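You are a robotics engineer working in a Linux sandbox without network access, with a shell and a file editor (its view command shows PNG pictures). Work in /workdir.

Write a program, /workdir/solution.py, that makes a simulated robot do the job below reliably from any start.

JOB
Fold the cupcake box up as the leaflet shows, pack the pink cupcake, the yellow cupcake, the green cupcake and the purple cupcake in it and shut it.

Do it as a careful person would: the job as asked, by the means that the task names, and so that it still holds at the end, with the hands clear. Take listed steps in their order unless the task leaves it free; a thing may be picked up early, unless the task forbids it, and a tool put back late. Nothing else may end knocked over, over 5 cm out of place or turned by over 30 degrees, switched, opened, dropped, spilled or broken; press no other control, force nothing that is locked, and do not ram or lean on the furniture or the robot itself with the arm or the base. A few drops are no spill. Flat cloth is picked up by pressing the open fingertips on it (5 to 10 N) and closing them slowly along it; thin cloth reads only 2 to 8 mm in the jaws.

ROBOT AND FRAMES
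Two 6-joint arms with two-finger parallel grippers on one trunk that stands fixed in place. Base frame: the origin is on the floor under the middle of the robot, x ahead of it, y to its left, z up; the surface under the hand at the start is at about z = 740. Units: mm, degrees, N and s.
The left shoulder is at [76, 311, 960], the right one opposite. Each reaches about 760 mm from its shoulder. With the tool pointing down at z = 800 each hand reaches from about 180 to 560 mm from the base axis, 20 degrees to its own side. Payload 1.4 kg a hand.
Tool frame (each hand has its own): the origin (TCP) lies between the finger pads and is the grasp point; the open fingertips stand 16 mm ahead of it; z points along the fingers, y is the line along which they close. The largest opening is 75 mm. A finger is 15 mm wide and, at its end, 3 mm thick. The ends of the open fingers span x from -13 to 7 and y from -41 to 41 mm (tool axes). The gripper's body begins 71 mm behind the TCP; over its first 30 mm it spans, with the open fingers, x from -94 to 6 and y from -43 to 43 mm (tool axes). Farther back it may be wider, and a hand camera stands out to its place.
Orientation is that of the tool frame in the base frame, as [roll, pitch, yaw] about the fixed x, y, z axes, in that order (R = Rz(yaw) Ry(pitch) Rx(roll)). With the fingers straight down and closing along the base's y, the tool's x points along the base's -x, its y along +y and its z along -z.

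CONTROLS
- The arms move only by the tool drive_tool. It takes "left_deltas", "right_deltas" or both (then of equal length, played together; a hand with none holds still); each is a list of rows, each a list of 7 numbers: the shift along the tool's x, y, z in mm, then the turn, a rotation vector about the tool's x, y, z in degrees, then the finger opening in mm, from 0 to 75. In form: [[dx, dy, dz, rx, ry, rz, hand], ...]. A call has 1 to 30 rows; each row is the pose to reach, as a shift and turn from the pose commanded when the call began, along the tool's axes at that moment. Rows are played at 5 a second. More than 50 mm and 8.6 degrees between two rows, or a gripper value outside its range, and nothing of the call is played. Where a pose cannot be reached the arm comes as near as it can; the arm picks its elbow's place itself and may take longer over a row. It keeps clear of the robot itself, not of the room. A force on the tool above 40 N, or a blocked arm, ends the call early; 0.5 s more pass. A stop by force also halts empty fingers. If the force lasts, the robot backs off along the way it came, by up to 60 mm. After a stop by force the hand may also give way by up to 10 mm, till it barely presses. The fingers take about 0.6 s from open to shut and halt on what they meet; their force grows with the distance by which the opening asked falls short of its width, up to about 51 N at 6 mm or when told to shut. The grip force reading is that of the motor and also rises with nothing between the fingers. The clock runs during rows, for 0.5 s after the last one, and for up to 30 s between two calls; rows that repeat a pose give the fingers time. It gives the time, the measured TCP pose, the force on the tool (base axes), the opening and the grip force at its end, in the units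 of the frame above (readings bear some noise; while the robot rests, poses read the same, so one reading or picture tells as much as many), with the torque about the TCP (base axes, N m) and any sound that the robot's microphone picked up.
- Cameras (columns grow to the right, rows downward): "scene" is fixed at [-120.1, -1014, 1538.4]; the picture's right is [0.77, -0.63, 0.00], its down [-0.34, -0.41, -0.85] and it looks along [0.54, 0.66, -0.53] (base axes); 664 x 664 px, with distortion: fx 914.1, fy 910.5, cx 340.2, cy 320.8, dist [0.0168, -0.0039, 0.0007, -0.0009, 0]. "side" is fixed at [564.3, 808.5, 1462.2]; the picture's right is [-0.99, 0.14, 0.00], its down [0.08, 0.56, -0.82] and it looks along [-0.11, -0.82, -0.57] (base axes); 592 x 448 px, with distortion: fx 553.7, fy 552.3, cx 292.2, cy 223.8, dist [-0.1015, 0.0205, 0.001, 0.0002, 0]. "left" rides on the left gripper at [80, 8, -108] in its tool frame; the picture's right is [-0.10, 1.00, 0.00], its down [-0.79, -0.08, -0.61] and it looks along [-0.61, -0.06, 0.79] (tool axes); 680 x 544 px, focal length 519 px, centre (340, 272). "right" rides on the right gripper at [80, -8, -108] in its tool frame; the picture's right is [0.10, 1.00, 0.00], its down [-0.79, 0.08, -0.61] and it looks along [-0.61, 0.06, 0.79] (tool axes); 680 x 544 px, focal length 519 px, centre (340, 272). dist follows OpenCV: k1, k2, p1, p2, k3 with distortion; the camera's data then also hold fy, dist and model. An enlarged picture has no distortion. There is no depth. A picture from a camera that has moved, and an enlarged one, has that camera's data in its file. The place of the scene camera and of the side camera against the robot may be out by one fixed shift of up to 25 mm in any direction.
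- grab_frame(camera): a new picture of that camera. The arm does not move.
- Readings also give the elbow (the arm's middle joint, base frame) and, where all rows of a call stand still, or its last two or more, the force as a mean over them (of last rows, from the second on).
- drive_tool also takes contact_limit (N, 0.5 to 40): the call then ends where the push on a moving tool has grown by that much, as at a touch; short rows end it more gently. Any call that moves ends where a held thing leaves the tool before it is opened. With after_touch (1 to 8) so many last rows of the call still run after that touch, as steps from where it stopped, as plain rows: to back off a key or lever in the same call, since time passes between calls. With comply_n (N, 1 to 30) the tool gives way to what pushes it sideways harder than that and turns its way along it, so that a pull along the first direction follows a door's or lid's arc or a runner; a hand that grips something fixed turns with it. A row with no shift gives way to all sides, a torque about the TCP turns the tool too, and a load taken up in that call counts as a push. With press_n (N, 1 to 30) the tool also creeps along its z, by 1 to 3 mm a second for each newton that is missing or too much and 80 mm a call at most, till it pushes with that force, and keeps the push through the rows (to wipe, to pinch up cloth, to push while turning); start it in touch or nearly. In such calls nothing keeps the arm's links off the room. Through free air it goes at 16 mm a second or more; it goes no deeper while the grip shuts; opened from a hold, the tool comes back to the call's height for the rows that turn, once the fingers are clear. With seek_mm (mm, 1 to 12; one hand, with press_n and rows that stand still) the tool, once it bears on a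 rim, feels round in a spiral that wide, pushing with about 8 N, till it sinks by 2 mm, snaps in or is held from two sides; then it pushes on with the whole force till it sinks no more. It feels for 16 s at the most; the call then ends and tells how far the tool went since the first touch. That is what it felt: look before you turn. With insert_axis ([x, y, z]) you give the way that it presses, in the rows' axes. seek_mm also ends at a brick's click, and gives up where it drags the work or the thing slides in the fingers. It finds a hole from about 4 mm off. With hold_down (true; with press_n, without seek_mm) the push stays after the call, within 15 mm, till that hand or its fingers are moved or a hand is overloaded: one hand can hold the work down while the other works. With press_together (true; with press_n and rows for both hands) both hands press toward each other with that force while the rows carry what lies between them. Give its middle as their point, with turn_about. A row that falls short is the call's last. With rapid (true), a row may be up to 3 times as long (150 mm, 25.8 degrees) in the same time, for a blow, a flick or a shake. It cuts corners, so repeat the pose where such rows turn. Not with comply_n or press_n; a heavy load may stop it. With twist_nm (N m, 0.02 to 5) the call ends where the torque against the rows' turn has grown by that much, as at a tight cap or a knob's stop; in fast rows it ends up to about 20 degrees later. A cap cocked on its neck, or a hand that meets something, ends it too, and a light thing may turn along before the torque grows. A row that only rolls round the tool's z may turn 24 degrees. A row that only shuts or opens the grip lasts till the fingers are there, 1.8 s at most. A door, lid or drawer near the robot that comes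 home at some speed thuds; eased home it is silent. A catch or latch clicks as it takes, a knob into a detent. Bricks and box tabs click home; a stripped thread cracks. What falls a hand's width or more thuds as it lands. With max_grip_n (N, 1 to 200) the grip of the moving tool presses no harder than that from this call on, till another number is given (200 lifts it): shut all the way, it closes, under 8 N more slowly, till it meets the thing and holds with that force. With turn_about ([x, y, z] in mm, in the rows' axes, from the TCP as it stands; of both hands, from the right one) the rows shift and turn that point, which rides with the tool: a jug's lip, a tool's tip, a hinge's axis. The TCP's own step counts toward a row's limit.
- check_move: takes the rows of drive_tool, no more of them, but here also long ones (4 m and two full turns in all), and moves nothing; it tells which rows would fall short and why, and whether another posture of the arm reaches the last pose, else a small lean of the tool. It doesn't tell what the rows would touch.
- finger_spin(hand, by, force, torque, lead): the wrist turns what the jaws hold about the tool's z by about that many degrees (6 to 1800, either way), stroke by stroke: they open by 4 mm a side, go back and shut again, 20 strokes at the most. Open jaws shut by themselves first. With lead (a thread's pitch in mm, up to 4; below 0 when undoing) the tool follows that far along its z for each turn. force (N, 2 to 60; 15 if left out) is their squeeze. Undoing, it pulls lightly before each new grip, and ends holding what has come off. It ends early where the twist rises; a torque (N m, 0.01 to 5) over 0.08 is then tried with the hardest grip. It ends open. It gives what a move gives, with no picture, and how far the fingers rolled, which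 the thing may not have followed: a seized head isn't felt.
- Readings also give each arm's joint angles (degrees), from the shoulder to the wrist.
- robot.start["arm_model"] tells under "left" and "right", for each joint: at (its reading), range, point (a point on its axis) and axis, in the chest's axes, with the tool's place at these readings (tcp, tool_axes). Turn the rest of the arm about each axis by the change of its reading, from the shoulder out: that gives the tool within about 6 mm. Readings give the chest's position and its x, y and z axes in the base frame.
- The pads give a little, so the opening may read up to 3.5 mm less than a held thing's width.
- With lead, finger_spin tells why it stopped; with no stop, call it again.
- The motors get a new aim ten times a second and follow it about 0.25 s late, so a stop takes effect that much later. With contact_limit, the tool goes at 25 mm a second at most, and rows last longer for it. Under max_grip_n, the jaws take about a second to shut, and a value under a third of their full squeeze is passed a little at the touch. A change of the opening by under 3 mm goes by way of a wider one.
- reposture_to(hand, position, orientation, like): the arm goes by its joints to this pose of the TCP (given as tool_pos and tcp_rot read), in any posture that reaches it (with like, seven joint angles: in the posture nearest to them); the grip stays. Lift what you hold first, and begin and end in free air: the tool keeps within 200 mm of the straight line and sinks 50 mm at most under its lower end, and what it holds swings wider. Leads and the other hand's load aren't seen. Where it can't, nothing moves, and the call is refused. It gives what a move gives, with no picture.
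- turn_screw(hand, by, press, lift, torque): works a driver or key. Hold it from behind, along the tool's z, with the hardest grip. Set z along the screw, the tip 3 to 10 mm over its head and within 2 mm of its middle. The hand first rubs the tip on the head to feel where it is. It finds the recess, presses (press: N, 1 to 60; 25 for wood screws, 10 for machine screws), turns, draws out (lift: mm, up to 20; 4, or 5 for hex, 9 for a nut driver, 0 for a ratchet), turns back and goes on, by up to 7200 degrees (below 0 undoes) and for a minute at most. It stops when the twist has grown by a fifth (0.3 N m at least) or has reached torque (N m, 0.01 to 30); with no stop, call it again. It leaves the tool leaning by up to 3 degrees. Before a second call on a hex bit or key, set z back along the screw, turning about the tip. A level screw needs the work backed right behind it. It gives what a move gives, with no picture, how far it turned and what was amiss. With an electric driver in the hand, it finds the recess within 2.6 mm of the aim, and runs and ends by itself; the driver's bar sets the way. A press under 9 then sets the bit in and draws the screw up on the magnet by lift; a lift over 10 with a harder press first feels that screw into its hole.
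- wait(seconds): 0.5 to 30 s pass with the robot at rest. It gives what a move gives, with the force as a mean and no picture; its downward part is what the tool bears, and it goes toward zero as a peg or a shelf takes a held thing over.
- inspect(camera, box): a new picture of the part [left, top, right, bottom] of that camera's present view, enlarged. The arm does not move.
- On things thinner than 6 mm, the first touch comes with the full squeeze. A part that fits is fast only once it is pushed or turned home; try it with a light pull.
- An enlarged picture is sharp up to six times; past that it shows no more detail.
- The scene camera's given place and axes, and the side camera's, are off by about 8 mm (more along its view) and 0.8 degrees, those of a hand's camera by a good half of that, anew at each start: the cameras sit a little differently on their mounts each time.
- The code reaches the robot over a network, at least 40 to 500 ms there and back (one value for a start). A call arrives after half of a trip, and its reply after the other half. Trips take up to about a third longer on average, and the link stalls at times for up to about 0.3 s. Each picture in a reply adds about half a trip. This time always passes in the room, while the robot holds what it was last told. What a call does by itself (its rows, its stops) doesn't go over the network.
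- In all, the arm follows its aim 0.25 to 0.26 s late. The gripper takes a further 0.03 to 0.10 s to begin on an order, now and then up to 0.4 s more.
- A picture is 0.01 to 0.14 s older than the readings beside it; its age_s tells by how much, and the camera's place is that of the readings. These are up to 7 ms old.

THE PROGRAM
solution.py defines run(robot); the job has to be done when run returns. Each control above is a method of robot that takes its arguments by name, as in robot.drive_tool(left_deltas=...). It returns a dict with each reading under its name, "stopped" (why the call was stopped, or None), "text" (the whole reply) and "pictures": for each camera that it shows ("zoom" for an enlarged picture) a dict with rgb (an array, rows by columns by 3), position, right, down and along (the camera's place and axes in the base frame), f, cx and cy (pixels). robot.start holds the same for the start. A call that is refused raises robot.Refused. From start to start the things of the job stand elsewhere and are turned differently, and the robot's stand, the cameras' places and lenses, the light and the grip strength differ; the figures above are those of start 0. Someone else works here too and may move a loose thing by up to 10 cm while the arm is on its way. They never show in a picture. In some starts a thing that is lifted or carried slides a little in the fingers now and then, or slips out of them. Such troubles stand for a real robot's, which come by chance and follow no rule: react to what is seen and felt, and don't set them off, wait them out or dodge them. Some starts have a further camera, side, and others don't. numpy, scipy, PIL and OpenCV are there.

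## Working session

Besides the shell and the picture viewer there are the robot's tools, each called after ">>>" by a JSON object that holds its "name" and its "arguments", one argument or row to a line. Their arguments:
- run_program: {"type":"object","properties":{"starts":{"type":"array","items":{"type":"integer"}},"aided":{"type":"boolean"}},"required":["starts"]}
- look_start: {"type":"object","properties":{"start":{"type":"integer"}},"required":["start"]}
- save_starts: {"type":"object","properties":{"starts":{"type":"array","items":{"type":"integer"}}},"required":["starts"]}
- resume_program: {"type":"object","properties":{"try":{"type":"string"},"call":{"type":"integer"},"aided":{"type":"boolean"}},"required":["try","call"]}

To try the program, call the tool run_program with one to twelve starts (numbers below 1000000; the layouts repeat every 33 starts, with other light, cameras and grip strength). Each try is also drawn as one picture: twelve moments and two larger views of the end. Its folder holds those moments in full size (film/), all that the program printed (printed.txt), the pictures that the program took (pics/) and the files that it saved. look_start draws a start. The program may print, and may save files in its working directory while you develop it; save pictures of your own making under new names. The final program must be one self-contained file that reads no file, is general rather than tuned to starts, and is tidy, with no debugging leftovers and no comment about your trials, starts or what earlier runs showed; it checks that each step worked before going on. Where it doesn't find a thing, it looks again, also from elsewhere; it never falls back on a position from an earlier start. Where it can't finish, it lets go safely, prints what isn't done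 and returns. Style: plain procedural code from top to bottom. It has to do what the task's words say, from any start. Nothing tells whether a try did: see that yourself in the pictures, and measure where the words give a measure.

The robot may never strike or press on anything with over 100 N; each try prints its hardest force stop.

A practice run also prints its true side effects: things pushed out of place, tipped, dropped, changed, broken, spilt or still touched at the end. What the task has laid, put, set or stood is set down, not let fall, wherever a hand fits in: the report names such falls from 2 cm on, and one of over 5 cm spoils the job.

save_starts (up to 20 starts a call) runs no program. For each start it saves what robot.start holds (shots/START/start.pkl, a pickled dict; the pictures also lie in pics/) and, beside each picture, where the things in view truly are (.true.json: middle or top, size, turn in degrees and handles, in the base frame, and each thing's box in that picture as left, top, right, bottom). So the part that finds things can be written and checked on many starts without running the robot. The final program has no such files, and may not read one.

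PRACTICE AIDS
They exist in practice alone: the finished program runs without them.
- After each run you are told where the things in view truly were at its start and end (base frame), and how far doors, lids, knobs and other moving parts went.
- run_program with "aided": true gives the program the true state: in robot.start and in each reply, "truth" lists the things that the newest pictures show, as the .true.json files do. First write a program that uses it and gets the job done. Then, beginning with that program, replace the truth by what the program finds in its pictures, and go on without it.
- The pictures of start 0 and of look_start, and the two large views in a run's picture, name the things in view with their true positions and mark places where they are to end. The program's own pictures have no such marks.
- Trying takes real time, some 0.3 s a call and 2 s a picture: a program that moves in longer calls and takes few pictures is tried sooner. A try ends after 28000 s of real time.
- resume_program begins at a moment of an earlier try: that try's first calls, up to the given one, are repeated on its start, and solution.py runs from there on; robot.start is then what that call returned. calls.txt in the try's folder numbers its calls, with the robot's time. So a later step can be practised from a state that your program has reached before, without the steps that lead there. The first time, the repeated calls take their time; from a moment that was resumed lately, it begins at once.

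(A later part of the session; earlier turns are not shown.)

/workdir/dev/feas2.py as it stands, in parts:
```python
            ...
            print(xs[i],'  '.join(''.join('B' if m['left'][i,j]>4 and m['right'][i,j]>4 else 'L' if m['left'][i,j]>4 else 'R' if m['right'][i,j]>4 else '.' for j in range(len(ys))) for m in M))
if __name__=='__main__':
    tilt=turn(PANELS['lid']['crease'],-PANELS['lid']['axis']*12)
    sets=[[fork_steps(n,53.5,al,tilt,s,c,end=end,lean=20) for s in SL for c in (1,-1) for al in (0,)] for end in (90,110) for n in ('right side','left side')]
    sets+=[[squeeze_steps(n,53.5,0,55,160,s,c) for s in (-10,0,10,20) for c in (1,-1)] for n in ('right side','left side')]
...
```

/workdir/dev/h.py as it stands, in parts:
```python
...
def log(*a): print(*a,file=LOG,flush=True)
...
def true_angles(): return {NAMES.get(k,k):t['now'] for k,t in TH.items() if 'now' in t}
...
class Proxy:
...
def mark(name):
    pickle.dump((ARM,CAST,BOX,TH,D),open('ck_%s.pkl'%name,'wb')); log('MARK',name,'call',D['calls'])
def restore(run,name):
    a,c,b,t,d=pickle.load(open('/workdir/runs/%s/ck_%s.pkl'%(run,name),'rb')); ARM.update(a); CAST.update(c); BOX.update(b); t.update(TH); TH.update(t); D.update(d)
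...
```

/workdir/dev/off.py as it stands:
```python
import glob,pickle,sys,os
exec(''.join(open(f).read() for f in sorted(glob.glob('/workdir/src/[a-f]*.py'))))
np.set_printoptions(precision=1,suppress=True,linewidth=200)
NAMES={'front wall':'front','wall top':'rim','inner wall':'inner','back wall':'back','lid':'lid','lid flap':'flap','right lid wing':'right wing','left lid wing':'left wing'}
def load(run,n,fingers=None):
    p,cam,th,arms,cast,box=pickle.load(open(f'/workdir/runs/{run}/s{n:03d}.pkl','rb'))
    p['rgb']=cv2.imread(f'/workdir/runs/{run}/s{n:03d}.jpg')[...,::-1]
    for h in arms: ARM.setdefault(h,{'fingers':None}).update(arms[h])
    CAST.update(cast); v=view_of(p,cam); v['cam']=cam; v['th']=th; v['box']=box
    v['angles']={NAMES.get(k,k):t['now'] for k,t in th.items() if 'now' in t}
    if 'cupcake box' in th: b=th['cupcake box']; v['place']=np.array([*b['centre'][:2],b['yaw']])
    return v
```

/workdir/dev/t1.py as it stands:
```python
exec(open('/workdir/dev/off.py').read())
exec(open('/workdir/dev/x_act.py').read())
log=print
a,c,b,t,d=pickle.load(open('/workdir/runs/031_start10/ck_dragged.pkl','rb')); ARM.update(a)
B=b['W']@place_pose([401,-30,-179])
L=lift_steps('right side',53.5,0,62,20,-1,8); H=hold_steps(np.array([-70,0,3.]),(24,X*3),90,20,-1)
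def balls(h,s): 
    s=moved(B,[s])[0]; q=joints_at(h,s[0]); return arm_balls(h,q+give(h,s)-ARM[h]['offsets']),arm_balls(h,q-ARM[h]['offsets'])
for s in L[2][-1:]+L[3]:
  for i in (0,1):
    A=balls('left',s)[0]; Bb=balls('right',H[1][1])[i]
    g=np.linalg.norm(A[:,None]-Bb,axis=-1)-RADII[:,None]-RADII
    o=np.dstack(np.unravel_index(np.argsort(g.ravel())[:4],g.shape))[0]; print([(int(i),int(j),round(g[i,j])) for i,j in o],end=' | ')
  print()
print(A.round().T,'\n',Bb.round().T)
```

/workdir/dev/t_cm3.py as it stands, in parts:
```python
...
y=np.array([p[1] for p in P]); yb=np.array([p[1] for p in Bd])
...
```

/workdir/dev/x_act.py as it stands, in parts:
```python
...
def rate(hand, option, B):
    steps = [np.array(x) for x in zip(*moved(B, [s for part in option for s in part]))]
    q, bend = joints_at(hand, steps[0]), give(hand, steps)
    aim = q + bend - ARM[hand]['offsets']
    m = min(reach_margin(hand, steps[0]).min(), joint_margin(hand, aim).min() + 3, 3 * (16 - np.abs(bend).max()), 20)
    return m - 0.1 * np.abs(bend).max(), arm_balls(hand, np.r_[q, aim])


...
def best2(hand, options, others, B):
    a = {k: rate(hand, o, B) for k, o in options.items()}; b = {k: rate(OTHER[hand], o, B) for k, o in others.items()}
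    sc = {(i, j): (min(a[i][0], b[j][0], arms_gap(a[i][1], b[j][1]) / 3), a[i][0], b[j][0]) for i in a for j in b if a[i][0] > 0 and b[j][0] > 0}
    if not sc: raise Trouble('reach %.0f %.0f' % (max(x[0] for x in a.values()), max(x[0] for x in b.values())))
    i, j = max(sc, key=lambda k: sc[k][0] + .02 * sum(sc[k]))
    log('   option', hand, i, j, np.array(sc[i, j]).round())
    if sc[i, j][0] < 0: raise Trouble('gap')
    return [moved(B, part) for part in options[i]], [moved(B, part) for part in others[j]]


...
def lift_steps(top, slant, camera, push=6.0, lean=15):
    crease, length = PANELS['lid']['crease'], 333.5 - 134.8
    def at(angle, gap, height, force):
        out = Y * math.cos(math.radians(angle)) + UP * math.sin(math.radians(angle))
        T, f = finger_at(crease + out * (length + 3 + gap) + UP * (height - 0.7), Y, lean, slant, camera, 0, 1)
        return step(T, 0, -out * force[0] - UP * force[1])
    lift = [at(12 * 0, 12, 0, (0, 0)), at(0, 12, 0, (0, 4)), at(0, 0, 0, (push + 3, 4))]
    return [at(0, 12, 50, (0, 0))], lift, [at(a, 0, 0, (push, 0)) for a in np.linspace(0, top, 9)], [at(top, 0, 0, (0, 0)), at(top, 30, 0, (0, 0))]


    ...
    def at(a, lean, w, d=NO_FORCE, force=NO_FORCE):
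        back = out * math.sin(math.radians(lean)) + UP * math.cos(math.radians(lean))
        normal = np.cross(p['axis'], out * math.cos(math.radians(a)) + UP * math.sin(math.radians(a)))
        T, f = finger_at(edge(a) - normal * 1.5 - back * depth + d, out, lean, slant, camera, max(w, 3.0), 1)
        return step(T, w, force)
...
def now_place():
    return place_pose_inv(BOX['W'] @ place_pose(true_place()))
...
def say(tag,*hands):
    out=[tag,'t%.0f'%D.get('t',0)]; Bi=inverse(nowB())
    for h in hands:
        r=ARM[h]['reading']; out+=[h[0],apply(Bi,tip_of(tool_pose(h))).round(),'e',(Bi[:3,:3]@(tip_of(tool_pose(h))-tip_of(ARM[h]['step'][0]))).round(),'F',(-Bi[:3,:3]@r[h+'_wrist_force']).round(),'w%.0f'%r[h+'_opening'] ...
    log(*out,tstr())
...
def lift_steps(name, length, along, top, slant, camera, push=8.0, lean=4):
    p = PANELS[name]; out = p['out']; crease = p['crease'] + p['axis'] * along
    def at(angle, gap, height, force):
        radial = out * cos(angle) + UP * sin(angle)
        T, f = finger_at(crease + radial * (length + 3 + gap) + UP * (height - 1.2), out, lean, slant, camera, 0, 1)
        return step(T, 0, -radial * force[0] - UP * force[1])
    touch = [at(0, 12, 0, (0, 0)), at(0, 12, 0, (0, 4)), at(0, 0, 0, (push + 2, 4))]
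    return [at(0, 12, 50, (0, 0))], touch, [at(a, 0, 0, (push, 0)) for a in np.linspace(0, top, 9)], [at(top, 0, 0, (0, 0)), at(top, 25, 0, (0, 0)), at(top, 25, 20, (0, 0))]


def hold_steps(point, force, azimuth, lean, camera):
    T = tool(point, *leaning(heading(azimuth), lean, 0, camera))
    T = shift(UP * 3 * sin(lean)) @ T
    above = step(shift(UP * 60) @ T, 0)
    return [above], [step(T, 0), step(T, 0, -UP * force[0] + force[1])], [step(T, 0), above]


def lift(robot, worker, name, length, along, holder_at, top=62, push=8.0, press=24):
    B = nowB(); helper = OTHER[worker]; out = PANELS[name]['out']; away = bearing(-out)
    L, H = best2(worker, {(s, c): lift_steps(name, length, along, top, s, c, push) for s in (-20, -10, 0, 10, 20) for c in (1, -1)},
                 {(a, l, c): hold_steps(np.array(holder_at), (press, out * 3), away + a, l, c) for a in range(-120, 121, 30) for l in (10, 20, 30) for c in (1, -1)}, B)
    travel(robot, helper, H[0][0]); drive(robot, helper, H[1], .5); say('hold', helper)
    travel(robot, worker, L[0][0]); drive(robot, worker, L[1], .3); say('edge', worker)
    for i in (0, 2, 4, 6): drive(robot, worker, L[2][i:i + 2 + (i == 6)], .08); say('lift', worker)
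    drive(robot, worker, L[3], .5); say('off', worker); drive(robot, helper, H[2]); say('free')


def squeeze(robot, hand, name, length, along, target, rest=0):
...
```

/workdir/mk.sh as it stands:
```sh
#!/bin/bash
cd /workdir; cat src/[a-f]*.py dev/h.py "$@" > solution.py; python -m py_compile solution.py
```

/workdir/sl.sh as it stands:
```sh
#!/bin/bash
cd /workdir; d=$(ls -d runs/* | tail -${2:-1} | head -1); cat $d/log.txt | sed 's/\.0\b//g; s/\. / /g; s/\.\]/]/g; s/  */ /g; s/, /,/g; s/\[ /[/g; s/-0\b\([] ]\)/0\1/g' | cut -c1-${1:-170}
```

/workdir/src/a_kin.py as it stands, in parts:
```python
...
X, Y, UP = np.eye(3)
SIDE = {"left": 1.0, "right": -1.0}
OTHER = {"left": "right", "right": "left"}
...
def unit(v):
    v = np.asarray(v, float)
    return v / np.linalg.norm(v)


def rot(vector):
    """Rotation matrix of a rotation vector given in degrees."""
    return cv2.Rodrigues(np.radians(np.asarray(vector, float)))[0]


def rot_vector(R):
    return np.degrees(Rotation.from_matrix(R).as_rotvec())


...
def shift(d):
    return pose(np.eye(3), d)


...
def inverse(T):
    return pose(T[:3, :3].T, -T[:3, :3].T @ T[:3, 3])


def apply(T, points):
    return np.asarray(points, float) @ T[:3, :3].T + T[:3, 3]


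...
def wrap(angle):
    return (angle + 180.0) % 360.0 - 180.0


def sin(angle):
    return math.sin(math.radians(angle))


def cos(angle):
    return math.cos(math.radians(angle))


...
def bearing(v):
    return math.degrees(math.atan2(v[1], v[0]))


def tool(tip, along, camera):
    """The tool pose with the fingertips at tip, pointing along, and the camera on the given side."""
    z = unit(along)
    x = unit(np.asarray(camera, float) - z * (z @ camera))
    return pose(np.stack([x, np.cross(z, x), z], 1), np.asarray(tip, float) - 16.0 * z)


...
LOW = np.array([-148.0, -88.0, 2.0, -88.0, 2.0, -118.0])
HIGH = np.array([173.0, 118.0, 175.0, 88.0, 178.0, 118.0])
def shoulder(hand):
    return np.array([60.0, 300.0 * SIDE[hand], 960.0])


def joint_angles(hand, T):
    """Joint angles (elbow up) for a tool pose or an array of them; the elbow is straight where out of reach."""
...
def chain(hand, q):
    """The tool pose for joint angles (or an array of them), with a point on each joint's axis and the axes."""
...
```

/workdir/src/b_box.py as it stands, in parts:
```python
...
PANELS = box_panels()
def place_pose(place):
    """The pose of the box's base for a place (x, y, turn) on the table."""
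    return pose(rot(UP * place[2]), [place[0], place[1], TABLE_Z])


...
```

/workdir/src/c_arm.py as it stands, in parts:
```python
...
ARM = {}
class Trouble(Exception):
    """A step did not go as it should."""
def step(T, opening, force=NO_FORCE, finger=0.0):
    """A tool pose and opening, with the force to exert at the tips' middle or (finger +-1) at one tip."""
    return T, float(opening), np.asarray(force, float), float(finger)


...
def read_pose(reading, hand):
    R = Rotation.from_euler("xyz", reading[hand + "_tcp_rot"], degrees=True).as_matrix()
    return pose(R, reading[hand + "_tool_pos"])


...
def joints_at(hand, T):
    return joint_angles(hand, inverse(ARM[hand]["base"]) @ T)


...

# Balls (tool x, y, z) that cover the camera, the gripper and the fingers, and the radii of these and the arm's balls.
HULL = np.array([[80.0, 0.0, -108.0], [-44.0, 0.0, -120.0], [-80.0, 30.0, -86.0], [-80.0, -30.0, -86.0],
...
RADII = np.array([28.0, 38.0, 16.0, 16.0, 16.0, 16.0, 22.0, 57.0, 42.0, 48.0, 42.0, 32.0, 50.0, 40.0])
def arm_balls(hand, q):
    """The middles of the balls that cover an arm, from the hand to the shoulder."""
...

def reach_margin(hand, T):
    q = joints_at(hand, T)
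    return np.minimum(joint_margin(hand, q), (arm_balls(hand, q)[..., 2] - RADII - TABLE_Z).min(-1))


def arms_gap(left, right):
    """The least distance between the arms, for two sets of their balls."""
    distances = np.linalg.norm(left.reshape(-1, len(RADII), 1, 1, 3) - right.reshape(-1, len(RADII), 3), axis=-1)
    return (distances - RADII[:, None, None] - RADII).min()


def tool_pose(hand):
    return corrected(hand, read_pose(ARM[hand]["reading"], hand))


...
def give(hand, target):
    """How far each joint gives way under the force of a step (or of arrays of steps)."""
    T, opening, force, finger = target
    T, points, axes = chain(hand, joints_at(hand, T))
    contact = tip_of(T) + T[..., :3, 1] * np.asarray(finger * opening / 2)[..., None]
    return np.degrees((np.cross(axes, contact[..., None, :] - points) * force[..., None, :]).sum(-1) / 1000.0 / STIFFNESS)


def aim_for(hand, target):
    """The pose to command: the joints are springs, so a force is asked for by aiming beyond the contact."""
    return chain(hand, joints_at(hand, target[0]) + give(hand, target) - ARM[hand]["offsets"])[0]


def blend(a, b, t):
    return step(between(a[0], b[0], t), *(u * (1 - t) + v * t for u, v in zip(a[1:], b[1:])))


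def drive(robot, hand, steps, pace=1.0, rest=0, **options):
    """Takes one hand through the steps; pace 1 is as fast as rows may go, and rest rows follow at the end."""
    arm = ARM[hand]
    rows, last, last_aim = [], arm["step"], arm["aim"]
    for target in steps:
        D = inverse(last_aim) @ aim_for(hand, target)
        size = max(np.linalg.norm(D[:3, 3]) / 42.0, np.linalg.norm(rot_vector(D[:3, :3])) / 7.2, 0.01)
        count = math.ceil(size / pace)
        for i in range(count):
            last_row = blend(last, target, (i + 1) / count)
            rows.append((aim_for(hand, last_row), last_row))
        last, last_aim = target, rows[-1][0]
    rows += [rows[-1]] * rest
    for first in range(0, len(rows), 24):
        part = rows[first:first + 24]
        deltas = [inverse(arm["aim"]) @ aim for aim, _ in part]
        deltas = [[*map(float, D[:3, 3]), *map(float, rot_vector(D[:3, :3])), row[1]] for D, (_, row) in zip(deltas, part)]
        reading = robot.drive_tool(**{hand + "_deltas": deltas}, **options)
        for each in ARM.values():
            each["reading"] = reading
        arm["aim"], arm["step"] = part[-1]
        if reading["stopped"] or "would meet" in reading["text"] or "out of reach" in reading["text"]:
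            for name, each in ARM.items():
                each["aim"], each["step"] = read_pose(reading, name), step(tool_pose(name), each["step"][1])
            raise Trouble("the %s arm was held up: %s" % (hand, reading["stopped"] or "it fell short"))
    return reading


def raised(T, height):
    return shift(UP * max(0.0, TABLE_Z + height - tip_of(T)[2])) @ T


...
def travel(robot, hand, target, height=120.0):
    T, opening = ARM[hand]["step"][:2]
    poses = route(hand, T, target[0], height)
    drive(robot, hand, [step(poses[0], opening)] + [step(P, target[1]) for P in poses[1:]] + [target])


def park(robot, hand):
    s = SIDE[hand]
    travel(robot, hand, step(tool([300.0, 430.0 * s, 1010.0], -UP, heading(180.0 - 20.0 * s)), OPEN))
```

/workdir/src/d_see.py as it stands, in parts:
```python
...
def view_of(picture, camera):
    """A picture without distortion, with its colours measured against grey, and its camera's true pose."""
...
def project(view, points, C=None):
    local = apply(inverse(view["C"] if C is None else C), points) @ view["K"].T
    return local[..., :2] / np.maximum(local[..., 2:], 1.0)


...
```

```bash
cd /workdir; cat > dev/t2.py <<'E'
exec(open('/workdir/dev/off.py').read())
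ims=[]
for n,cam in ((0,'side'),(10,'side'),(9,'scene'),(13,'scene'),(12,'side'),(15,'scene')):
    st=pickle.load(open(f'shots/{n}/start.pkl','rb'))
    if cam not in st['pictures']: continue
    v=view_of(st['pictures'][cam],cam); im=np.clip((v['rgb']/255)**.55*255,0,255).astype(np.uint8)[...,::-1].copy()
    for h in SIDE:
        b=arm_balls(h,joint_angles(h,read_pose(st,h)))
        for p,r in zip(b,RADII):
            z=apply(inverse(v['C']),p)[2]; cv2.circle(im,tuple(int(x) for x in project(v,p)),int(r*v['K'][0,0]/z),(0,0,255),1)
    ims.append(cv2.resize(im,(640,int(640*im.shape[0]/im.shape[1]))))
ims=[np.pad(i,((0,640-i.shape[0]),(0,0),(0,0))) for i in ims][:4]
cv2.imwrite('pics/t.png',np.vstack([np.hstack(ims[:2]),np.hstack(ims[2:4])]))
E
python dev/t2.py
```

```text
(no output)
```

View /workdir/pics/t.png

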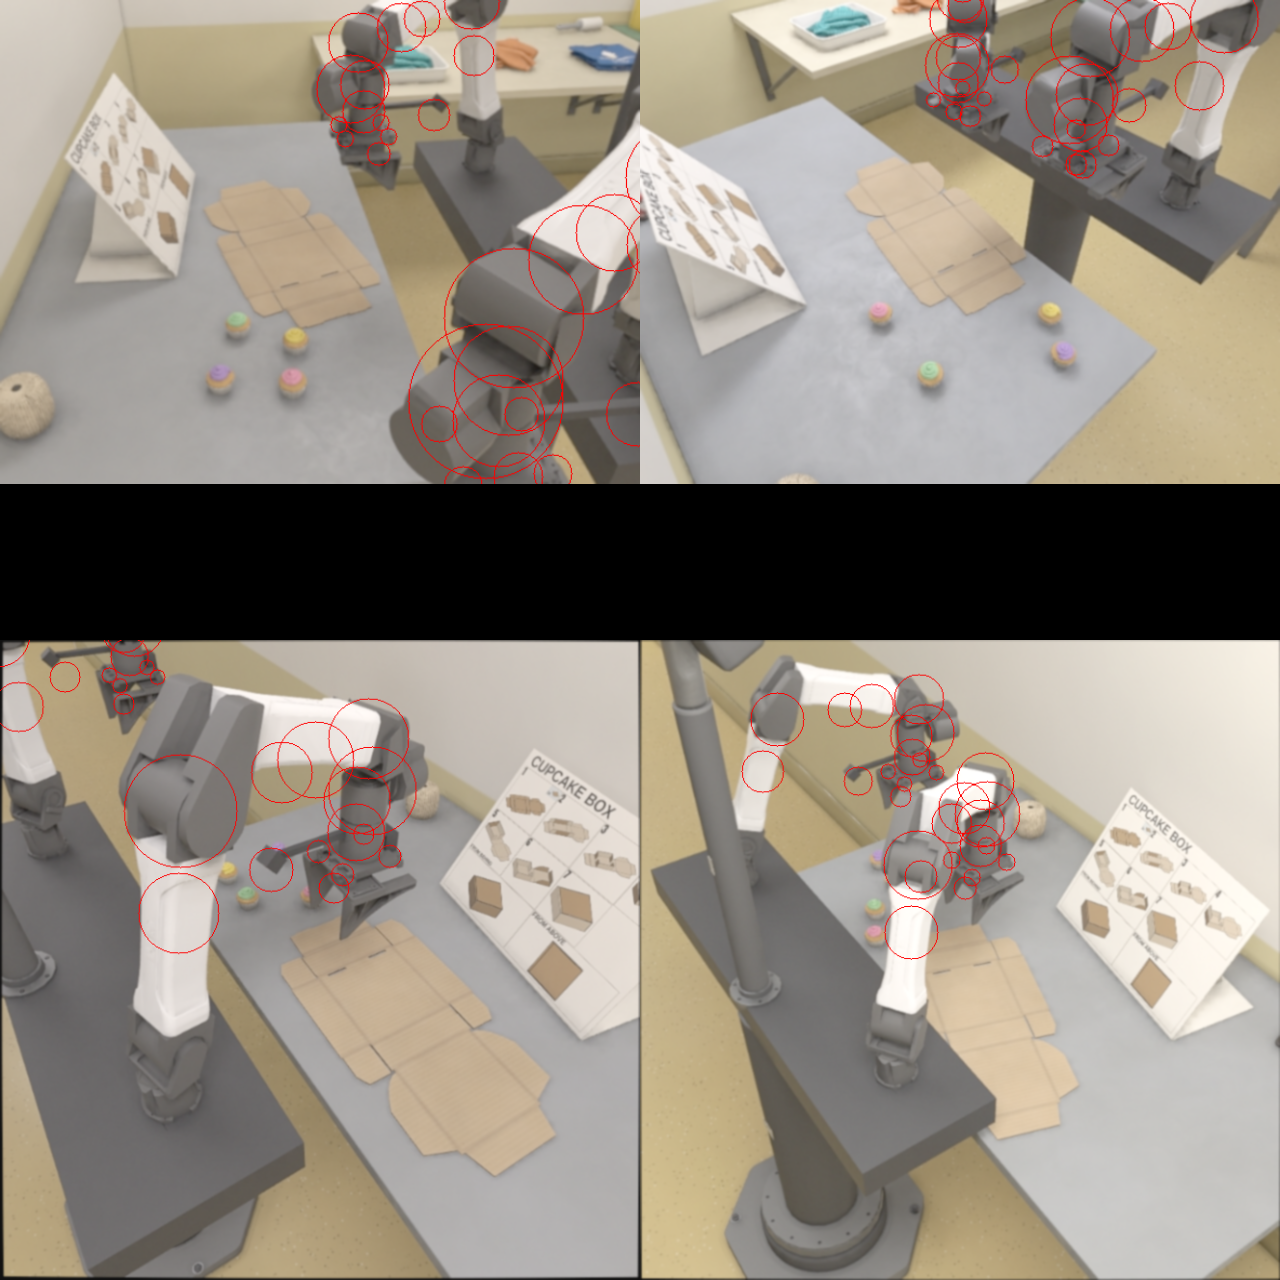

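```bash
cd /workdir; python - <<'E'
s=open('src/c_arm.py').read()
i=s.index('# Balls (tool'); j=s.index('def reach_margin')
s=s[:i]+'''# Balls (tool x, y, z) that cover the camera and the gripper, and the radii of these and of the arm's balls.
HULL = np.array([[88.0, 0.0, -118.0], [-44.0, 0.0, -115.0], [-80.0, 55.0, -80.0], [-80.0, -55.0, -80.0],
                 [-5.0, 35.0, -80.0], [-5.0, -35.0, -80.0], [-12.0, 0.0, -40.0]])
RADII = np.array([28.0, 42.0, 20.0, 20.0, 16.0, 16.0, 22.0, 58.0, 42.0, 48.0, 36.0, 42.0, 58.0, 42.0])


def arm_balls(hand, q):
    """The middles of the balls that cover an arm, from the hand to the shoulder."""
    T, points, axes = chain(hand, q)
    root, elbow, wrist, swivel = (points[..., i, :] for i in range(1, 5))
    knee = elbow * 0.75 + wrist * 0.25 + np.cross(wrist - elbow, axes[..., 2, :]) * 0.18
    links = [swivel + 38.0 * SIDE[hand] * axes[..., 4, :], swivel, wrist * 1.05 - elbow * 0.05, (wrist + knee) / 2,
             knee, elbow, elbow * 0.6 + root * 0.4]
    hull = HULL @ np.swapaxes(T[..., :3, :3], -1, -2) + T[..., None, :3, 3]
    return np.concatenate([hull, np.stack(links, -2)], -2)


def joint_margin(hand, q):
    """How far joint angles are from their limits (degrees), and the arm from the robot's shoulder plate (in 2 mm)."""
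    balls = arm_balls(hand, q)[..., :10, :]
    plate = np.hypot(np.maximum(balls[..., 0] - 165.0, 0.0), np.maximum(balls[..., 2] - 920.0, 0.0)) - RADII[:10]
    return np.minimum(np.minimum(q - LOW, HIGH - q).min(-1), np.minimum(q[..., 2] - 26.0, plate.min(-1)) / 2)


'''+s[j:]
open('src/c_arm.py','w').write(s)
E
python dev/t_cm3.py | sed 's/np.int64//g'; python dev/t1.py | head -4
cat > dev/feas3.py <<'E'
exec(open('/workdir/dev/feas2.py').read().split("if __name__")[0])
def vec(hand,option,Bs,idx=None):
    steps=[s for part in option for s in part]
    if idx: steps=[steps[i] for i in idx]
    T,w,f,g=[np.array(x) for x in zip(*steps)]
    T=Bs[:,None]@T; f=f@np.swapaxes(Bs[:,:3,:3],-1,-2)
    q=joints_at(hand,T); bend=give(hand,(T,w,f,g)); aim=q+bend
    m=np.minimum(np.minimum(joint_margin(hand,q),joint_margin(hand,aim)+3),3*(16-np.abs(bend).max(-1))).min(-1)
    return m,arm_balls(hand,np.concatenate([q,aim],1))
def pairmap(W,H,Bs):
    out=[]
    for worker in SIDE:
        a=[vec(worker,o,Bs,[0,2,3,12,15]) for o in W]; b=[vec(OTHER[worker],o,Bs,[0,2]) for o in H]
        r=np.zeros(len(Bs),bool)
        for k in range(len(Bs)):
            r[k]=any(arms_gap(x[1][k],y[1][k])>40 for x in a if x[0][k]>4 for y in b if y[0][k]>4)
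        out.append(r)
    return np.array(['.','L','R','B'])[out[0]+2*out[1]]
xs=range(320,521,40); ys=range(200,-301,-50)
def opts(name,L,ha,press=20):
    out=PANELS[name]['out']; away=bearing(-out)
    return ([lift_steps(name,L,0,60,s,c,8) for s in (-20,0,20) for c in (1,-1)],[hold_steps(np.array(ha),(press,out*3),away+a,l,c) for a in (-80,-40,0,40,80) for l in (12,28) for c in (1,-1)])
sets=[(opts('right side',53.5,[-28,0,3.]),(0,0)),(opts('left side',53.5,[28,0,3.]),(0,0)),(opts('flap',45.5,[0,180,3.]),(0,227)),(opts('front',112,[0,0,3.]),(0,0))]
print('right side | left side | flap (lid centre) | front')
for yaw in (90,120,150,180,210,240,270,300,330):
    print('yaw',yaw); M=[]
    for (W,H),c in sets:
        Bs=np.array([place_pose([x,y,yaw])@shift([-c[0],-c[1],0]) for x in xs for y in ys]); M.append(pairmap(W,H,Bs).reshape(len(xs),-1))
    for i in range(len(xs))[::-1]: print(xs[i],'  '.join(''.join(m[i]) for m in M))
E
time python dev/feas3.py
```

```text
-40 56 37 | 5 5
-30 72 34 | 89 62
-20 59 18 | 83 32
-10 94 18 | 56 12
0 84 5 | 67 5
10 94 2 | 71 3
20 60 1 | 68 1
30 57 0 | 72 0
40 54 0 | 65 0
50 32 0 | 60 0
60 49 0 | 60 0
15 ((0), (7))
26 ((0), (7))
10 ((10), (9))
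[(7, 12, 37), (7, 11, 47), (6, 0, 47), (2, 10, 63)] | [(2, 0, 16), (4, 0, 49), (6, 0, 54), (1, 0, 55)] | 
[(7, 12, 30), (7, 11, 42), (6, 0, 52), (2, 10, 61)] | [(2, 0, 32), (4, 0, 51), (7, 12, 51), (6, 0, 57)] | 
[(7, 12, 26), (7, 11, 44), (2, 12, 59), (2, 10, 65)] | [(7, 12, 42), (2, 0, 57), (7, 11, 61), (4, 0, 68)] | 
[(7, 12, 25), (7, 11, 43), (2, 12, 46), (2, 11, 51)] | [(7, 12, 36), (7, 11, 52), (6, 0, 73), (2, 0, 73)] | 
right side | left side | flap (lid centre) | front
yaw 90
520 .LLLLLL....  ..RRRRRR...  ...........  ...........
480 LLLLLLLL...  .RRRRRRRR..  ...........  ...........
440 LLLLLLLLL..  RRRRRRRRR..  ...........  ...........
400 LLLLLLLLLL.  RRRRRRRRRR.  ...........  ...........
360 LLLLLLLLLL.  RRRRRRRRRRR  ...........  .L.....R...
320 LLLLLLLLL..  RRRRRRRRRRR  ...........  ...........
yaw 120
520 ....LLLL...  .....RRR...  ...........  ...........
480 ..LLLLLL...  ...RRRRRR..  ...........  ...........
440 .LLLLLLLL..  ..RRRRRRRR.  .RRR.......  L..........
400 LLLLLLLLL..  .RRRRRRRRR.  RRRRRR.....  LLL........
360 LLLLLLLLLL.  RRRRRRRRRR.  .RRRRRR....  LLLLLL.....
320 LLLLLLLLLL.  .RRRR......  ...........  L..........
yaw 150
520 ...........  ...........  ..RRR......  ...........
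480 ...........  ...........  .RRRRRR....  .LLLL......
440 ....LLLLL..  .....RRRRR.  RRRRRRRR...  LLLLLLL....
400 ...LLLLLL..  ...RRRRRRR.  RRRRRRRRR..  LLLLLLLL...
360 ..LLLLLL...  ...RRRRRRR.  RRRRRRRRRR.  LLLLLLLLL..
320 ...........  ...........  RRRRRRRRRR.  ........LL.
yaw 180
520 ...........  ...........  ..RRRRRR...  ..LLLLL....
480 ...........  ...........  .RRRRRRRR..  .LLLLLLL...
440 ...........  ...........  RRRRRRRRRR.  LLLLLLLLL..
400 ...........  ...L.R.....  RRRRRRRRRR.  LLLLLLLLLL.
360 ...........  ...L.R.....  RRRRRRRRRRR  LLLLLLLLLL.
320 ...........  ...........  ..RRRRRRRRR  LLLLLLLLLL.
yaw 210
520 ...........  ...........  ....RRRRR..  ....LLLL...
480 ...........  ...........  ...RRRRRRR.  ..LLLLLLL..
440 RRRRR......  LLLL.......  ..RRRRRRRR.  .LLLLLLLL..
400 RRRRRR.....  LLLLLL.....  .RRRRRRRRR.  LLLLLLLLLL.
360 .RRRRRR....  LLLLLL.....  RRRRRRRRRRR  LLLLLLLLLL.
320 ...........  ...........  ..RRR......  ...........
yaw 240
520 .RRRR......  .LLL.......  ...........  ...........
480 .RRRRRR....  LLLLLL.....  .......RRR.  ..LL..LL...
440 RRRRRRRR...  LLLLLLL....  ....RRRRRR.  .LLLLLLLL..
400 RRRRRRRRR..  LLLLLLLL...  ...RRRRRRR.  ...........
360 RRRRRRRRRR.  LLLLLLLLL..  ...........  ...........
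320 RRRRRRRRRR.  ....LLLL...  ...........  ...........
yaw 270
520 ..RRRRRR...  .LLLLLL....  ...........  ...........
480 .RRRRRRRR..  LLLLLLLL...  ...........  ...........
440 RRRRRRRRR..  LLLLLLLLL..  ...........  ...........
400 RRRRRRRRRR.  LLLLLLLLLL.  ..LL.RR....  ...........
360 RRRRRRRRRRR  LLLLLLLLLL.  ..L...R....  ...........
320 RRRRRRRRRRR  LLLLLLLLL..  ...........  ...........
yaw 300
520 .....RRR...  ....LLLL...  ...........  ...........
480 ...RRRRRR..  ..LLLLLL...  LL.........  .RR..RR....
440 ..RRRRRRRR.  .LLLLLLLL..  LLLLL......  RRRRRRRR...
400 .RRRRRRRRR.  LLLLLLLLL..  LLLLLL.....  ...........
360 RRRRRRRRRR.  LLLLLLLLLL.  ...........  ...........
320 .RRRR......  LLLLLLLLLL.  ...........  ...........
yaw 330
520 ...........  ...........  LLLLL......  .RRRR......
480 ...........  ...........  LLLLLL.....  RRRRRRR....
440 .....RRRRR.  ....LLLLL..  LLLLLLL....  RRRRRRRR...
400 ...RRRRRRR.  ...LLLLLL..  LLLLLLLL...  RRRRRRRRRR.
360 ...RRRRRRR.  ..LLLLLL...  LLLLLLLLL..  RRRRRRRRRR.
320 ...........  ...........  ....LLL....  ...........
real	0m8.351s
user	0m8.367s
sys	0m0.176s
```

```bash
cd /workdir; python - <<'E'
s=open('src/c_arm.py').read()
i=s.index('def drive('); j=s.index('def raised')
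s=s[:i]+'''def drive_together(robot, plans, pace=1.0, rest=0, **options):
    """Takes each hand through its steps; pace 1 is as fast as rows may go, and rest rows follow at the end."""
    rows = [{hand: (ARM[hand]["aim"], ARM[hand]["step"]) for hand in plans}]
    for targets in zip(*plans.values()):
        last = rows[-1]
        moves = [inverse(last[hand][0]) @ aim_for(hand, target) for hand, target in zip(plans, targets)]
        size = max(max(np.linalg.norm(D[:3, 3]) / 42.0, np.linalg.norm(rot_vector(D[:3, :3])) / 7.2) for D in moves)
        count = math.ceil(max(size, 0.01) / pace)
        for i in range(count):
            steps = {hand: blend(last[hand][1], target, (i + 1) / count) for hand, target in zip(plans, targets)}
            rows.append({hand: (aim_for(hand, steps[hand]), steps[hand]) for hand in plans})
    rows += [rows[-1]] * rest
    for first in range(1, len(rows), 24):
        part = rows[first:first + 24]
        for hand in plans:
            deltas = [(inverse(ARM[hand]["aim"]) @ row[hand][0], row[hand][1][1]) for row in part]
            options[hand + "_deltas"] = [[*D[:3, 3].tolist(), *rot_vector(D[:3, :3]).tolist(), opening] for D, opening in deltas]
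            ARM[hand]["aim"], ARM[hand]["step"] = part[-1][hand]
        reading = robot.drive_tool(**options)
        for arm in ARM.values():
            arm["reading"] = reading
        if reading["stopped"] or "would meet" in reading["text"] or "out of reach" in reading["text"]:
            for hand, arm in ARM.items():
                arm["aim"], arm["step"] = read_pose(reading, hand), step(tool_pose(hand), arm["step"][1])
            raise Trouble("an arm was held up: %s" % (reading["stopped"] or "it fell short"))


def drive(robot, hand, steps, pace=1.0, rest=0, **options):
    drive_together(robot, {hand: steps}, pace, rest, **options)


'''+s[j:]
open('src/c_arm.py','w').write(s)
E
cat >> dev/x_act.py <<'E'


def upright(hand, point, lean=12.0, roll=0.0):
    """A tool pose with its tips at the point, leaning towards its own shoulder."""
    out = unit((point - shoulder(hand)) * [1, 1, 0])
    return tool(point, out * sin(lean) - UP * cos(lean), rot(UP * roll) @ -out)


def drag2(robot, to, points):
    a = now_place(); to = np.array(to, float); to[2] = a[2] + wrap(to[2] - a[2])
    plans = {}
    for h, P in points.items():
        path = [apply(place_pose(a + (to - a) * t), [*P, 3.5]) for t in np.linspace(0, 1, 7)]
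        T = [upright(h, p, 15) for p in path]; log(h, reach_margin(h, np.array(T)))
        plans[h] = [step(T[0], 0), step(T[0], 0, -UP * 7)] + [step(t, 0, -UP * 7 + 3.4 * unit(q - p)) for t, p, q in zip(T[1:], path, path[1:])] + [step(T[-1], 0), step(shift(UP * 80) @ T[-1], 0)]
        travel(robot, h, step(shift(UP * 80) @ T[0], 0))
    drive_together(robot, plans, .4); say('dragged', *points); log(now_place())
E
python - <<'E'
s=open('/workdir/dev/x_act.py').read()
s=s.replace("arms_gap(a[i][1], b[j][1]) / 3)","arms_gap(a[i][1], b[j][1]) / 3 - 10)").replace("press=24","press=20")
s=s.replace("away + a, l, c) for a in range(-120, 121, 30) for l in (10, 20, 30)","away + a, l, c) for a in range(-80, 81, 40) for l in (12, 28)")
open('/workdir/dev/x_act.py','w').write(s)
E
cat > dev/e14.py <<'E'
def run(robot):
    robot=Proxy(robot); restore('031_start10','dragged')
    drag2(robot,[400,-50,145],{'left':(0,-108),'right':(0,200)}); park(robot,'left'); park(robot,'right'); mark('d2')
    lift(robot,'left','right side',53.5,0,[-28,0,3.]); mark('l1')
    park(robot,'left'); park(robot,'right')
    lift(robot,'right','left side',53.5,0,[28,0,3.]); mark('l2')
    park(robot,'right')
    for k in range(3):
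        if true_angles()['right side']<86: squeeze(robot,'left','right side',53.5,0,170)
    mark('s1')
E
./mk.sh dev/x_cal.py dev/x_act.py dev/e14.py
```

```text
(no output)
```

>>> {"name": "resume_program", "arguments": {
  "try": "031_start10",
  "call": 33,
  "aided": true
}}

```text
start 10: the program crashed; ended at 95 s after 3 calls; force stops 0; side effects: cake box front is still touched; cake box lid is still touched; picture: runs/039_start10/film.png
truly, at the start (base frame, mm): cupcake box middle [413.0, -6.0, 741.0], turned 173.0 degrees; pink cupcake middle [633.0, 80.0, 761.0], turned -125.0 degrees; cupcake box inside top [413.0, -8.0, 743.0], turned 173.0 degrees; yellow cupcake middle [400.0, 282.0, 761.0], turned 117.0 degrees; green cupcake middle [640.0, 235.0, 761.0], turned -166.0 degrees; purple cupcake middle [444.0, 352.0, 761.0], turned 5.0 degrees; cupcake box right back ear middle [297.0, -99.0, 741.0], turned to 0.0 degrees (shut 90.0, open 0.0); cupcake box right side middle [311.0, 7.0, 741.0], turned to -0.0 degrees (shut 90.0, open 0.0); cupcake box back wall middle [399.0, -113.0, 741.0], turned to -0.0 degrees (shut 90.0, open 0.0); cupcake box right lid wing middle [293.0, -207.0, 741.0], turned to 0.0 degrees (shut 90.0, open 0.0); cupcake box right front ear middle [325.0, 114.0, 741.0], turned to -0.0 degrees (shut 90.0, open 0.0); cupcake box lid middle [385.0, -215.0, 741.0], turned to -0.0 degrees (shut 90.0, open 0.0); cupcake box front wall middle [427.0, 101.0, 741.0], turned to -0.0 degrees (shut 90.0, open 0.0); cupcake box inner wall middle [435.0, 160.0, 741.0], turned to -0.0 degrees (shut 90.0, open 0.0); cupcake box wall top middle [431.0, 131.0, 741.0], turned to -0.0 degrees (shut 90.0, open 0.0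); cupcake box left back ear middle [501.0, -126.0, 741.0], turned to 0.0 degrees (shut 90.0, open 0.0)
truly, at the end (base frame, mm): cupcake box middle [412.0, -56.0, 741.0], turned 161.0 degrees; pink cupcake middle [633.0, 80.0, 761.0], turned -125.0 degrees; cupcake box inside top [411.0, -57.0, 743.0], turned 161.0 degrees; yellow cupcake middle [400.0, 282.0, 761.0], turned 117.0 degrees; green cupcake middle [640.0, 235.0, 761.0], turned -166.0 degrees; purple cupcake middle [444.0, 352.0, 761.0], turned 5.0 degrees; cupcake box front wall middle [448.0, 47.0, 741.0], turned to 0.0 degrees (shut 90.0, open 0.0); cupcake box lid middle [341.0, -255.0, 741.0], turned to 0.0 degrees (shut 90.0, open 0.0); cupcake box wall top middle [458.0, 75.0, 742.0], turned to 0.3 degrees (shut 90.0, open 0.0); cupcake box inner wall middle [468.0, 103.0, 742.0], turned to 0.0 degrees (shut 90.0, open 0.0); cupcake box right lid wing middle [253.0, -227.0, 742.0], turned to 0.2 degrees (shut 90.0, open 0.0); cupcake box left front ear middle [545.0, 12.0, 742.0], turned to 0.1 degrees (shut 90.0, open 0.0); cupcake box back wall middle [376.0, -158.0, 741.0], turned to -0.0 degrees (shut 90.0, open 0.0); cupcake box right front ear middle [351.0, 80.0, 742.0], turned to 0.1 degrees (shut 90.0, open 0.0); cupcake box lid flap middle [309.0, -347.0, 742.0], turned to 0.2 degrees (shut 90.0, open 0.0); cupcake box right back ear middle [279.0, -123.0, 742.0], turned to 0.1 degrees (shut 90.0, open 0.0)
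truly, parts that move: cupcake box right back ear turns from 90 (shut) to 0 (open) degrees: 0 at the start, 0 to 0.1 on the way, 0.1 at the end; cupcake box right side turns from 90 (shut) to 0 (open) degrees: -0 at the start, -0 to 0.1 on the way, 0.1 at the end; cupcake box back wall turns from 90 (shut) to 0 (open) degrees: -0 at the start, -0 to -0 on the way, -0 at the end; cupcake box right lid wing turns from 90 (shut) to 0 (open) degrees: 0 at the start, 0 to 0.2 on the way, 0.2 at the end; cupcake box right front ear turns from 90 (shut) to 0 (open) degrees: -0 at the start, -0 to 0.1 on the way, 0.1 at the end; cupcake box lid turns from 90 (shut) to 0 (open) degrees: -0 at the start, -0 to -0 on the way, 0 at the end; cupcake box front wall turns from 90 (shut) to 0 (open) degrees: -0 at the start, -0 to -0 on the way, 0 at the end; cupcake box inner wall turns from 90 (shut) to 0 (open) degrees: -0 at the start, -0 to -0 on the way, 0 at the end
Traceback (most recent call last):
  File "solution.py", line 859, in run
    drag2(robot,[400,-50,145],{'left':(0,-108),'right':(0,200)}); park(robot,'left'); park(robot,'right'); mark('d2')
    ~~~~~^^^^^^^^^^^^^^^^^^^^^^^^^^^^^^^^^^^^^^^^^^^^^^^^^^^^^^^
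  File "solution.py", line 856, in drag2
    drive_together(robot, plans, .4); say('dragged', *points); log(now_place())
    ~~~~~~~~~~~~~~^^^^^^^^^^^^^^^^^^
  File "solution.py", line 325, in drive_together
    raise Trouble("an arm was held up: %s" % (reading["stopped"] or "it fell short"))
<run_path>.Trouble: an arm was held up: it fell short
```

```bash
cd /workdir; ./sl.sh 250
```

```text
left [38.4 38.3 37.3 34.8 32.2 29.3 26.2]
right [40.5 36 26.1 16.6 7.6 -0.8 -8.3]
 ODD ["right hand out of reach,approached as far as the arm can: row 18 (row 18: the arm would meet the robot's body; short by 14 mm and 2 degrees)"]
```

```bash
cd /workdir; sed -i "s/{'left':(0,-108),'right':(0,200)}/{'left':(30,-160),'right':(-40,110)}/" dev/e14.py; ./mk.sh dev/x_cal.py dev/x_act.py dev/e14.py
```

```text
(no output)
```

>>> {"name": "resume_program", "arguments": {
  "try": "031_start10",
  "call": 33,
  "aided": true
}}

```text
start 10: the program ran to its end; ended at 214 s after 48 calls; force stops 0; side effects: none; picture: runs/040_start10/film.png
truly, at the start (base frame, mm): cupcake box middle [413.0, -6.0, 741.0], turned 173.0 degrees; pink cupcake middle [633.0, 80.0, 761.0], turned -125.0 degrees; cupcake box inside top [413.0, -8.0, 743.0], turned 173.0 degrees; yellow cupcake middle [400.0, 282.0, 761.0], turned 117.0 degrees; green cupcake middle [640.0, 235.0, 761.0], turned -166.0 degrees; purple cupcake middle [444.0, 352.0, 761.0], turned 5.0 degrees; cupcake box right back ear middle [297.0, -99.0, 741.0], turned to 0.0 degrees (shut 90.0, open 0.0); cupcake box right side middle [311.0, 7.0, 741.0], turned to -0.0 degrees (shut 90.0, open 0.0); cupcake box back wall middle [399.0, -113.0, 741.0], turned to -0.0 degrees (shut 90.0, open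 0.0); cupcake box right lid wing middle [293.0, -207.0, 741.0], turned to 0.0 degrees (shut 90.0, open 0.0); cupcake box right front ear middle [325.0, 114.0, 741.0], turned to -0.0 degrees (shut 90.0, open 0.0); cupcake box lid middle [385.0, -215.0, 741.0], turned to -0.0 degrees (shut 90.0, open 0.0); cupcake box front wall middle [427.0, 101.0, 741.0], turned to -0.0 degrees (shut 90.0, open 0.0); cupcake box inner wall middle [435.0, 160.0, 741.0], turned to -0.0 degrees (shut 90.0, open 0.0); cupcake box wall top middle [431.0, 131.0, 741.0], turned to -0.0 degrees (shut 90.0, open 0.0); cupcake box left back ear middle [501.0, -126.0, 741.0], turned to 0.0 degrees (shut 90.0, open 0.0)
truly, at the end (base frame, mm): cupcake box middle [396.0, -52.0, 742.0], turned 154.0 degrees; pink cupcake middle [633.0, 80.0, 761.0], turned -125.0 degrees; cupcake box inside top [396.0, -53.0, 743.0], turned 154.0 degrees; yellow cupcake middle [400.0, 282.0, 761.0], turned 117.0 degrees; green cupcake middle [640.0, 235.0, 761.0], turned -166.0 degrees; purple cupcake middle [444.0, 352.0, 761.0], turned 5.0 degrees; cupcake box right side middle [303.0, -7.0, 742.0], turned to 0.2 degrees (shut 90.0, open 0.0); cupcake box right front ear middle [350.0, 90.0, 742.0], turned to 0.0 degrees (shut 90.0, open 0.0); cupcake box right back ear middle [257.0, -105.0, 742.0], turned to 0.2 degrees (shut 90.0, open 0.0); cupcake box front wall middle [443.0, 46.0, 742.0], turned to 0.0 degrees (shut 90.0, open 0.0); cupcake box back wall middle [350.0, -150.0, 742.0], turned to -0.0 degrees (shut 90.0, open 0.0); cupcake box wall top middle [456.0, 73.0, 742.0], turned to -0.1 degrees (shut 90.0, open 0.0); cupcake box inner wall middle [469.0, 99.0, 742.0], turned to 0.1 degrees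 (shut 90.0, open 0.0); cupcake box left side middle [489.0, -96.0, 742.0], turned to 0.1 degrees (shut 90.0, open 0.0); cupcake box right lid wing middle [220.0, -206.0, 742.0], turned to 0.0 degrees (shut 90.0, open 0.0); cupcake box left front ear middle [536.0, 1.0, 742.0], turned to -0.0 degrees (shut 90.0, open 0.0)
truly, parts that move: cupcake box right back ear turns from 90 (shut) to 0 (open) degrees: 0 at the start, 0 to 0.2 on the way, 0.2 at the end; cupcake box right side turns from 90 (shut) to 0 (open) degrees: -0 at the start, -0 to 12.7 on the way, 0.2 at the end; cupcake box back wall turns from 90 (shut) to 0 (open) degrees: -0 at the start, -0 to 0.1 on the way, -0 at the end; cupcake box right lid wing turns from 90 (shut) to 0 (open) degrees: 0 at the start, 0 to 0 on the way, 0 at the end; cupcake box right front ear turns from 90 (shut) to 0 (open) degrees: -0 at the start, -0 to -0 on the way, 0 at the end; cupcake box lid turns from 90 (shut) to 0 (open) degrees: -0 at the start, -0.1 to -0 on the way, 0 at the end; cupcake box front wall turns from 90 (shut) to 0 (open) degrees: -0 at the start, -0 to 0.3 on the way, 0 at the end; cupcake box inner wall turns from 90 (shut) to 0 (open) degrees: -0 at the start, -0 to 0.1 on the way, 0.1 at the end
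```

```bash
cd /workdir; ./sl.sh 250
```

```text
left [26.9 35.6 38.3 38.1 38 34.8 31.2]
right [37.1 39.3 40.9 40.9 40.9 40.4 35.1]
dragged t98 l [-1 -162 79] e [2 2 -5] F [1 0 -1] w0 r [-26 116 82] e [-1 2 -1] F [0 -1 1] w0 box(404,-60,742,154 t0) 
[395.2 -49 155 ]
MARK d2 call 39
 option left (-20,1) (-40,28,-1) [12 12 19]
hold t110 r [-29 2 1] e [-1 2 -3] F [3 1 -19] w0 box(404,-60,741,154 t0) 
edge t118 l [130 -11 -2] e [-3 -11 -5] F [-10 1 0] w0 
lift t120 l [130 -9 2] e [-2 -9 -9] F [-8 1 0] w0 rs=3 
lift t122 l [129 -10 10] e [1 -10 -15] F [-5 0 3] w0 rs=13 
lift t124 l [89 -8 36] e [-31 -8 -2] F [-2 1 0] w0 rs=0 
lift t127 l [90 -14 39] e [-13 -14 -13] F [-1 -1 1] w0 
off t128 l [116 -1 90] e [1 -1 -4] F [0 0 2] w0 
free t130 box(403,-60,741,154 t0) 
MARK l1 call 49
 option right (20,-1) (0,28,-1) [5 14 14]
hold t145 l [32 2 0] e [4 2 -5] F [-3 -1 -18] w0 
edge t152 r [-127 0 3] e [6 0 0] F [7 -3 -4] w0 
lift t155 r [-129 0 5] e [4 0 -5] F [7 0 0] w0 
lift t156 r [-128 0 10] e [0 0 -15] F [8 1 2] w0 ls=7 
lift t158 r [-127 0 17] e [-6 0 -21] F [8 2 3] w0 ls=14 
lift t160 r [-64 24 22] e [39 24 -30] F [1 1 1] w0 ls=0 
off t162 r [-112 1 90] e [3 1 -5] F [-1 0 1] w0 
free t163 box(404,-60,741,154 t0) 
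MARK l2 call 61
 option left (-10,1) margin 6
(16,130)
thumb t177 l [107 -1 1] e [9 -1 -6] F [-1 -1 -21] w75 
sq t179 l [98 -2 6] e [7 -2 -5] F [-1 -1 -23] w66 box(403,-59,741,154 t0) 
sq t181 l [81 -2 8] e [4 -3 -5] F [-3 0 -22] w43 box(402,-58,741,154 t0) 
sq t183 l [65 -2 1] e [3 -4 -6] F [-2 -1 -24] w13 box(401,-57,741,154 t0) 
undo t186 l [96 2 78] e [2 1 -3] F [1 0 2] w74 
 option left (-10,1) margin 8
(16,130)
thumb t191 l [108 -1 1] e [10 -1 -6] F [-1 -1 -21] w74 
sq t192 l [98 -2 6] e [7 -2 -5] F [-2 -1 -22] w65 box(400,-56,741,154 t0) 
sq t194 l [82 -2 8] e [4 -3 -5] F [-2 -1 -22] w43 box(399,-55,741,154 t0) 
sq t196 l [67 -2 2] e [4 -3 -6] F [-2 -1 -23] w13 box(398,-54,741,154 t0) 
undo t200 l [99 1 79] e [4 0 -1] F [0 0 1] w75 box(399,-55,741,154 t0) 
 option left (-10,1) margin 8
(16,130)
thumb t204 l [109 -2 1] e [11 -2 -5] F [-1 -1 -21] w75 
sq t207 l [99 -2 6] e [8 -2 -5] F [-1 -2 -22] w66 box(398,-54,741,154 t0) 
sq t208 l [83 -4 8] e [5 -3 -5] F [-1 -1 -22] w43 box(397,-53,741,155 t0) 
sq t210 l [68 -2 2] e [5 -4 -6] F [-2 -1 -23] w13 box(396,-51,741,155 t0) 
undo t214 l [96 1 79] e [2 0 -1] F [1 0 0] w75 box(396,-52,742,154 t0) 
MARK s1 call 81
```

```bash
cd /workdir
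python - <<'E'
s=open('/workdir/dev/x_act.py').read()
s=s.replace("return step(T, 0, -radial * force[0] - UP * force[1])","return step(T, 0, -radial * force[0] - UP * force[1] + np.cross(p['axis'], radial) * np.interp(angle, [0, 14, 30], [0, push * .45, 2]))")
s=s.replace("(push + 2, 4))]","(push, 4))]").replace("[at(a, 0, 0, (push, 0)) for a in np.linspace(0, top, 9)]","[at(a, 0, 0, (np.interp(a, [25, 45], [push, 7]), 0)) for a in [0, 5, 10, 15, 20, 25, 32, 45, top]]")
s=s.replace("(press, out * 3)","(press, out * push * .45)").replace("3 * (16 - np.abs","3 * (18 - np.abs").replace("for i in (0, 2, 4, 6): drive(robot, worker, L[2][i:i + 2 + (i == 6)], .08); say('lift', worker)","for s in L[2]: drive(robot, worker, [s], .1); say('lift', worker)")
open('/workdir/dev/x_act.py','w').write(s)
E
cat > dev/e14.py <<'E'
def run(robot):
    robot=Proxy(robot); restore('040_start10','d2')
    lift(robot,'left','right side',53.5,0,[-25,0,3.],push=12,press=23); mark('l1')
    park(robot,'left'); park(robot,'right')
    lift(robot,'right','left side',53.5,0,[25,0,3.],push=12,press=23); mark('l2')
E
./mk.sh dev/x_cal.py dev/x_act.py dev/e14.py
```

```text
(no output)
```

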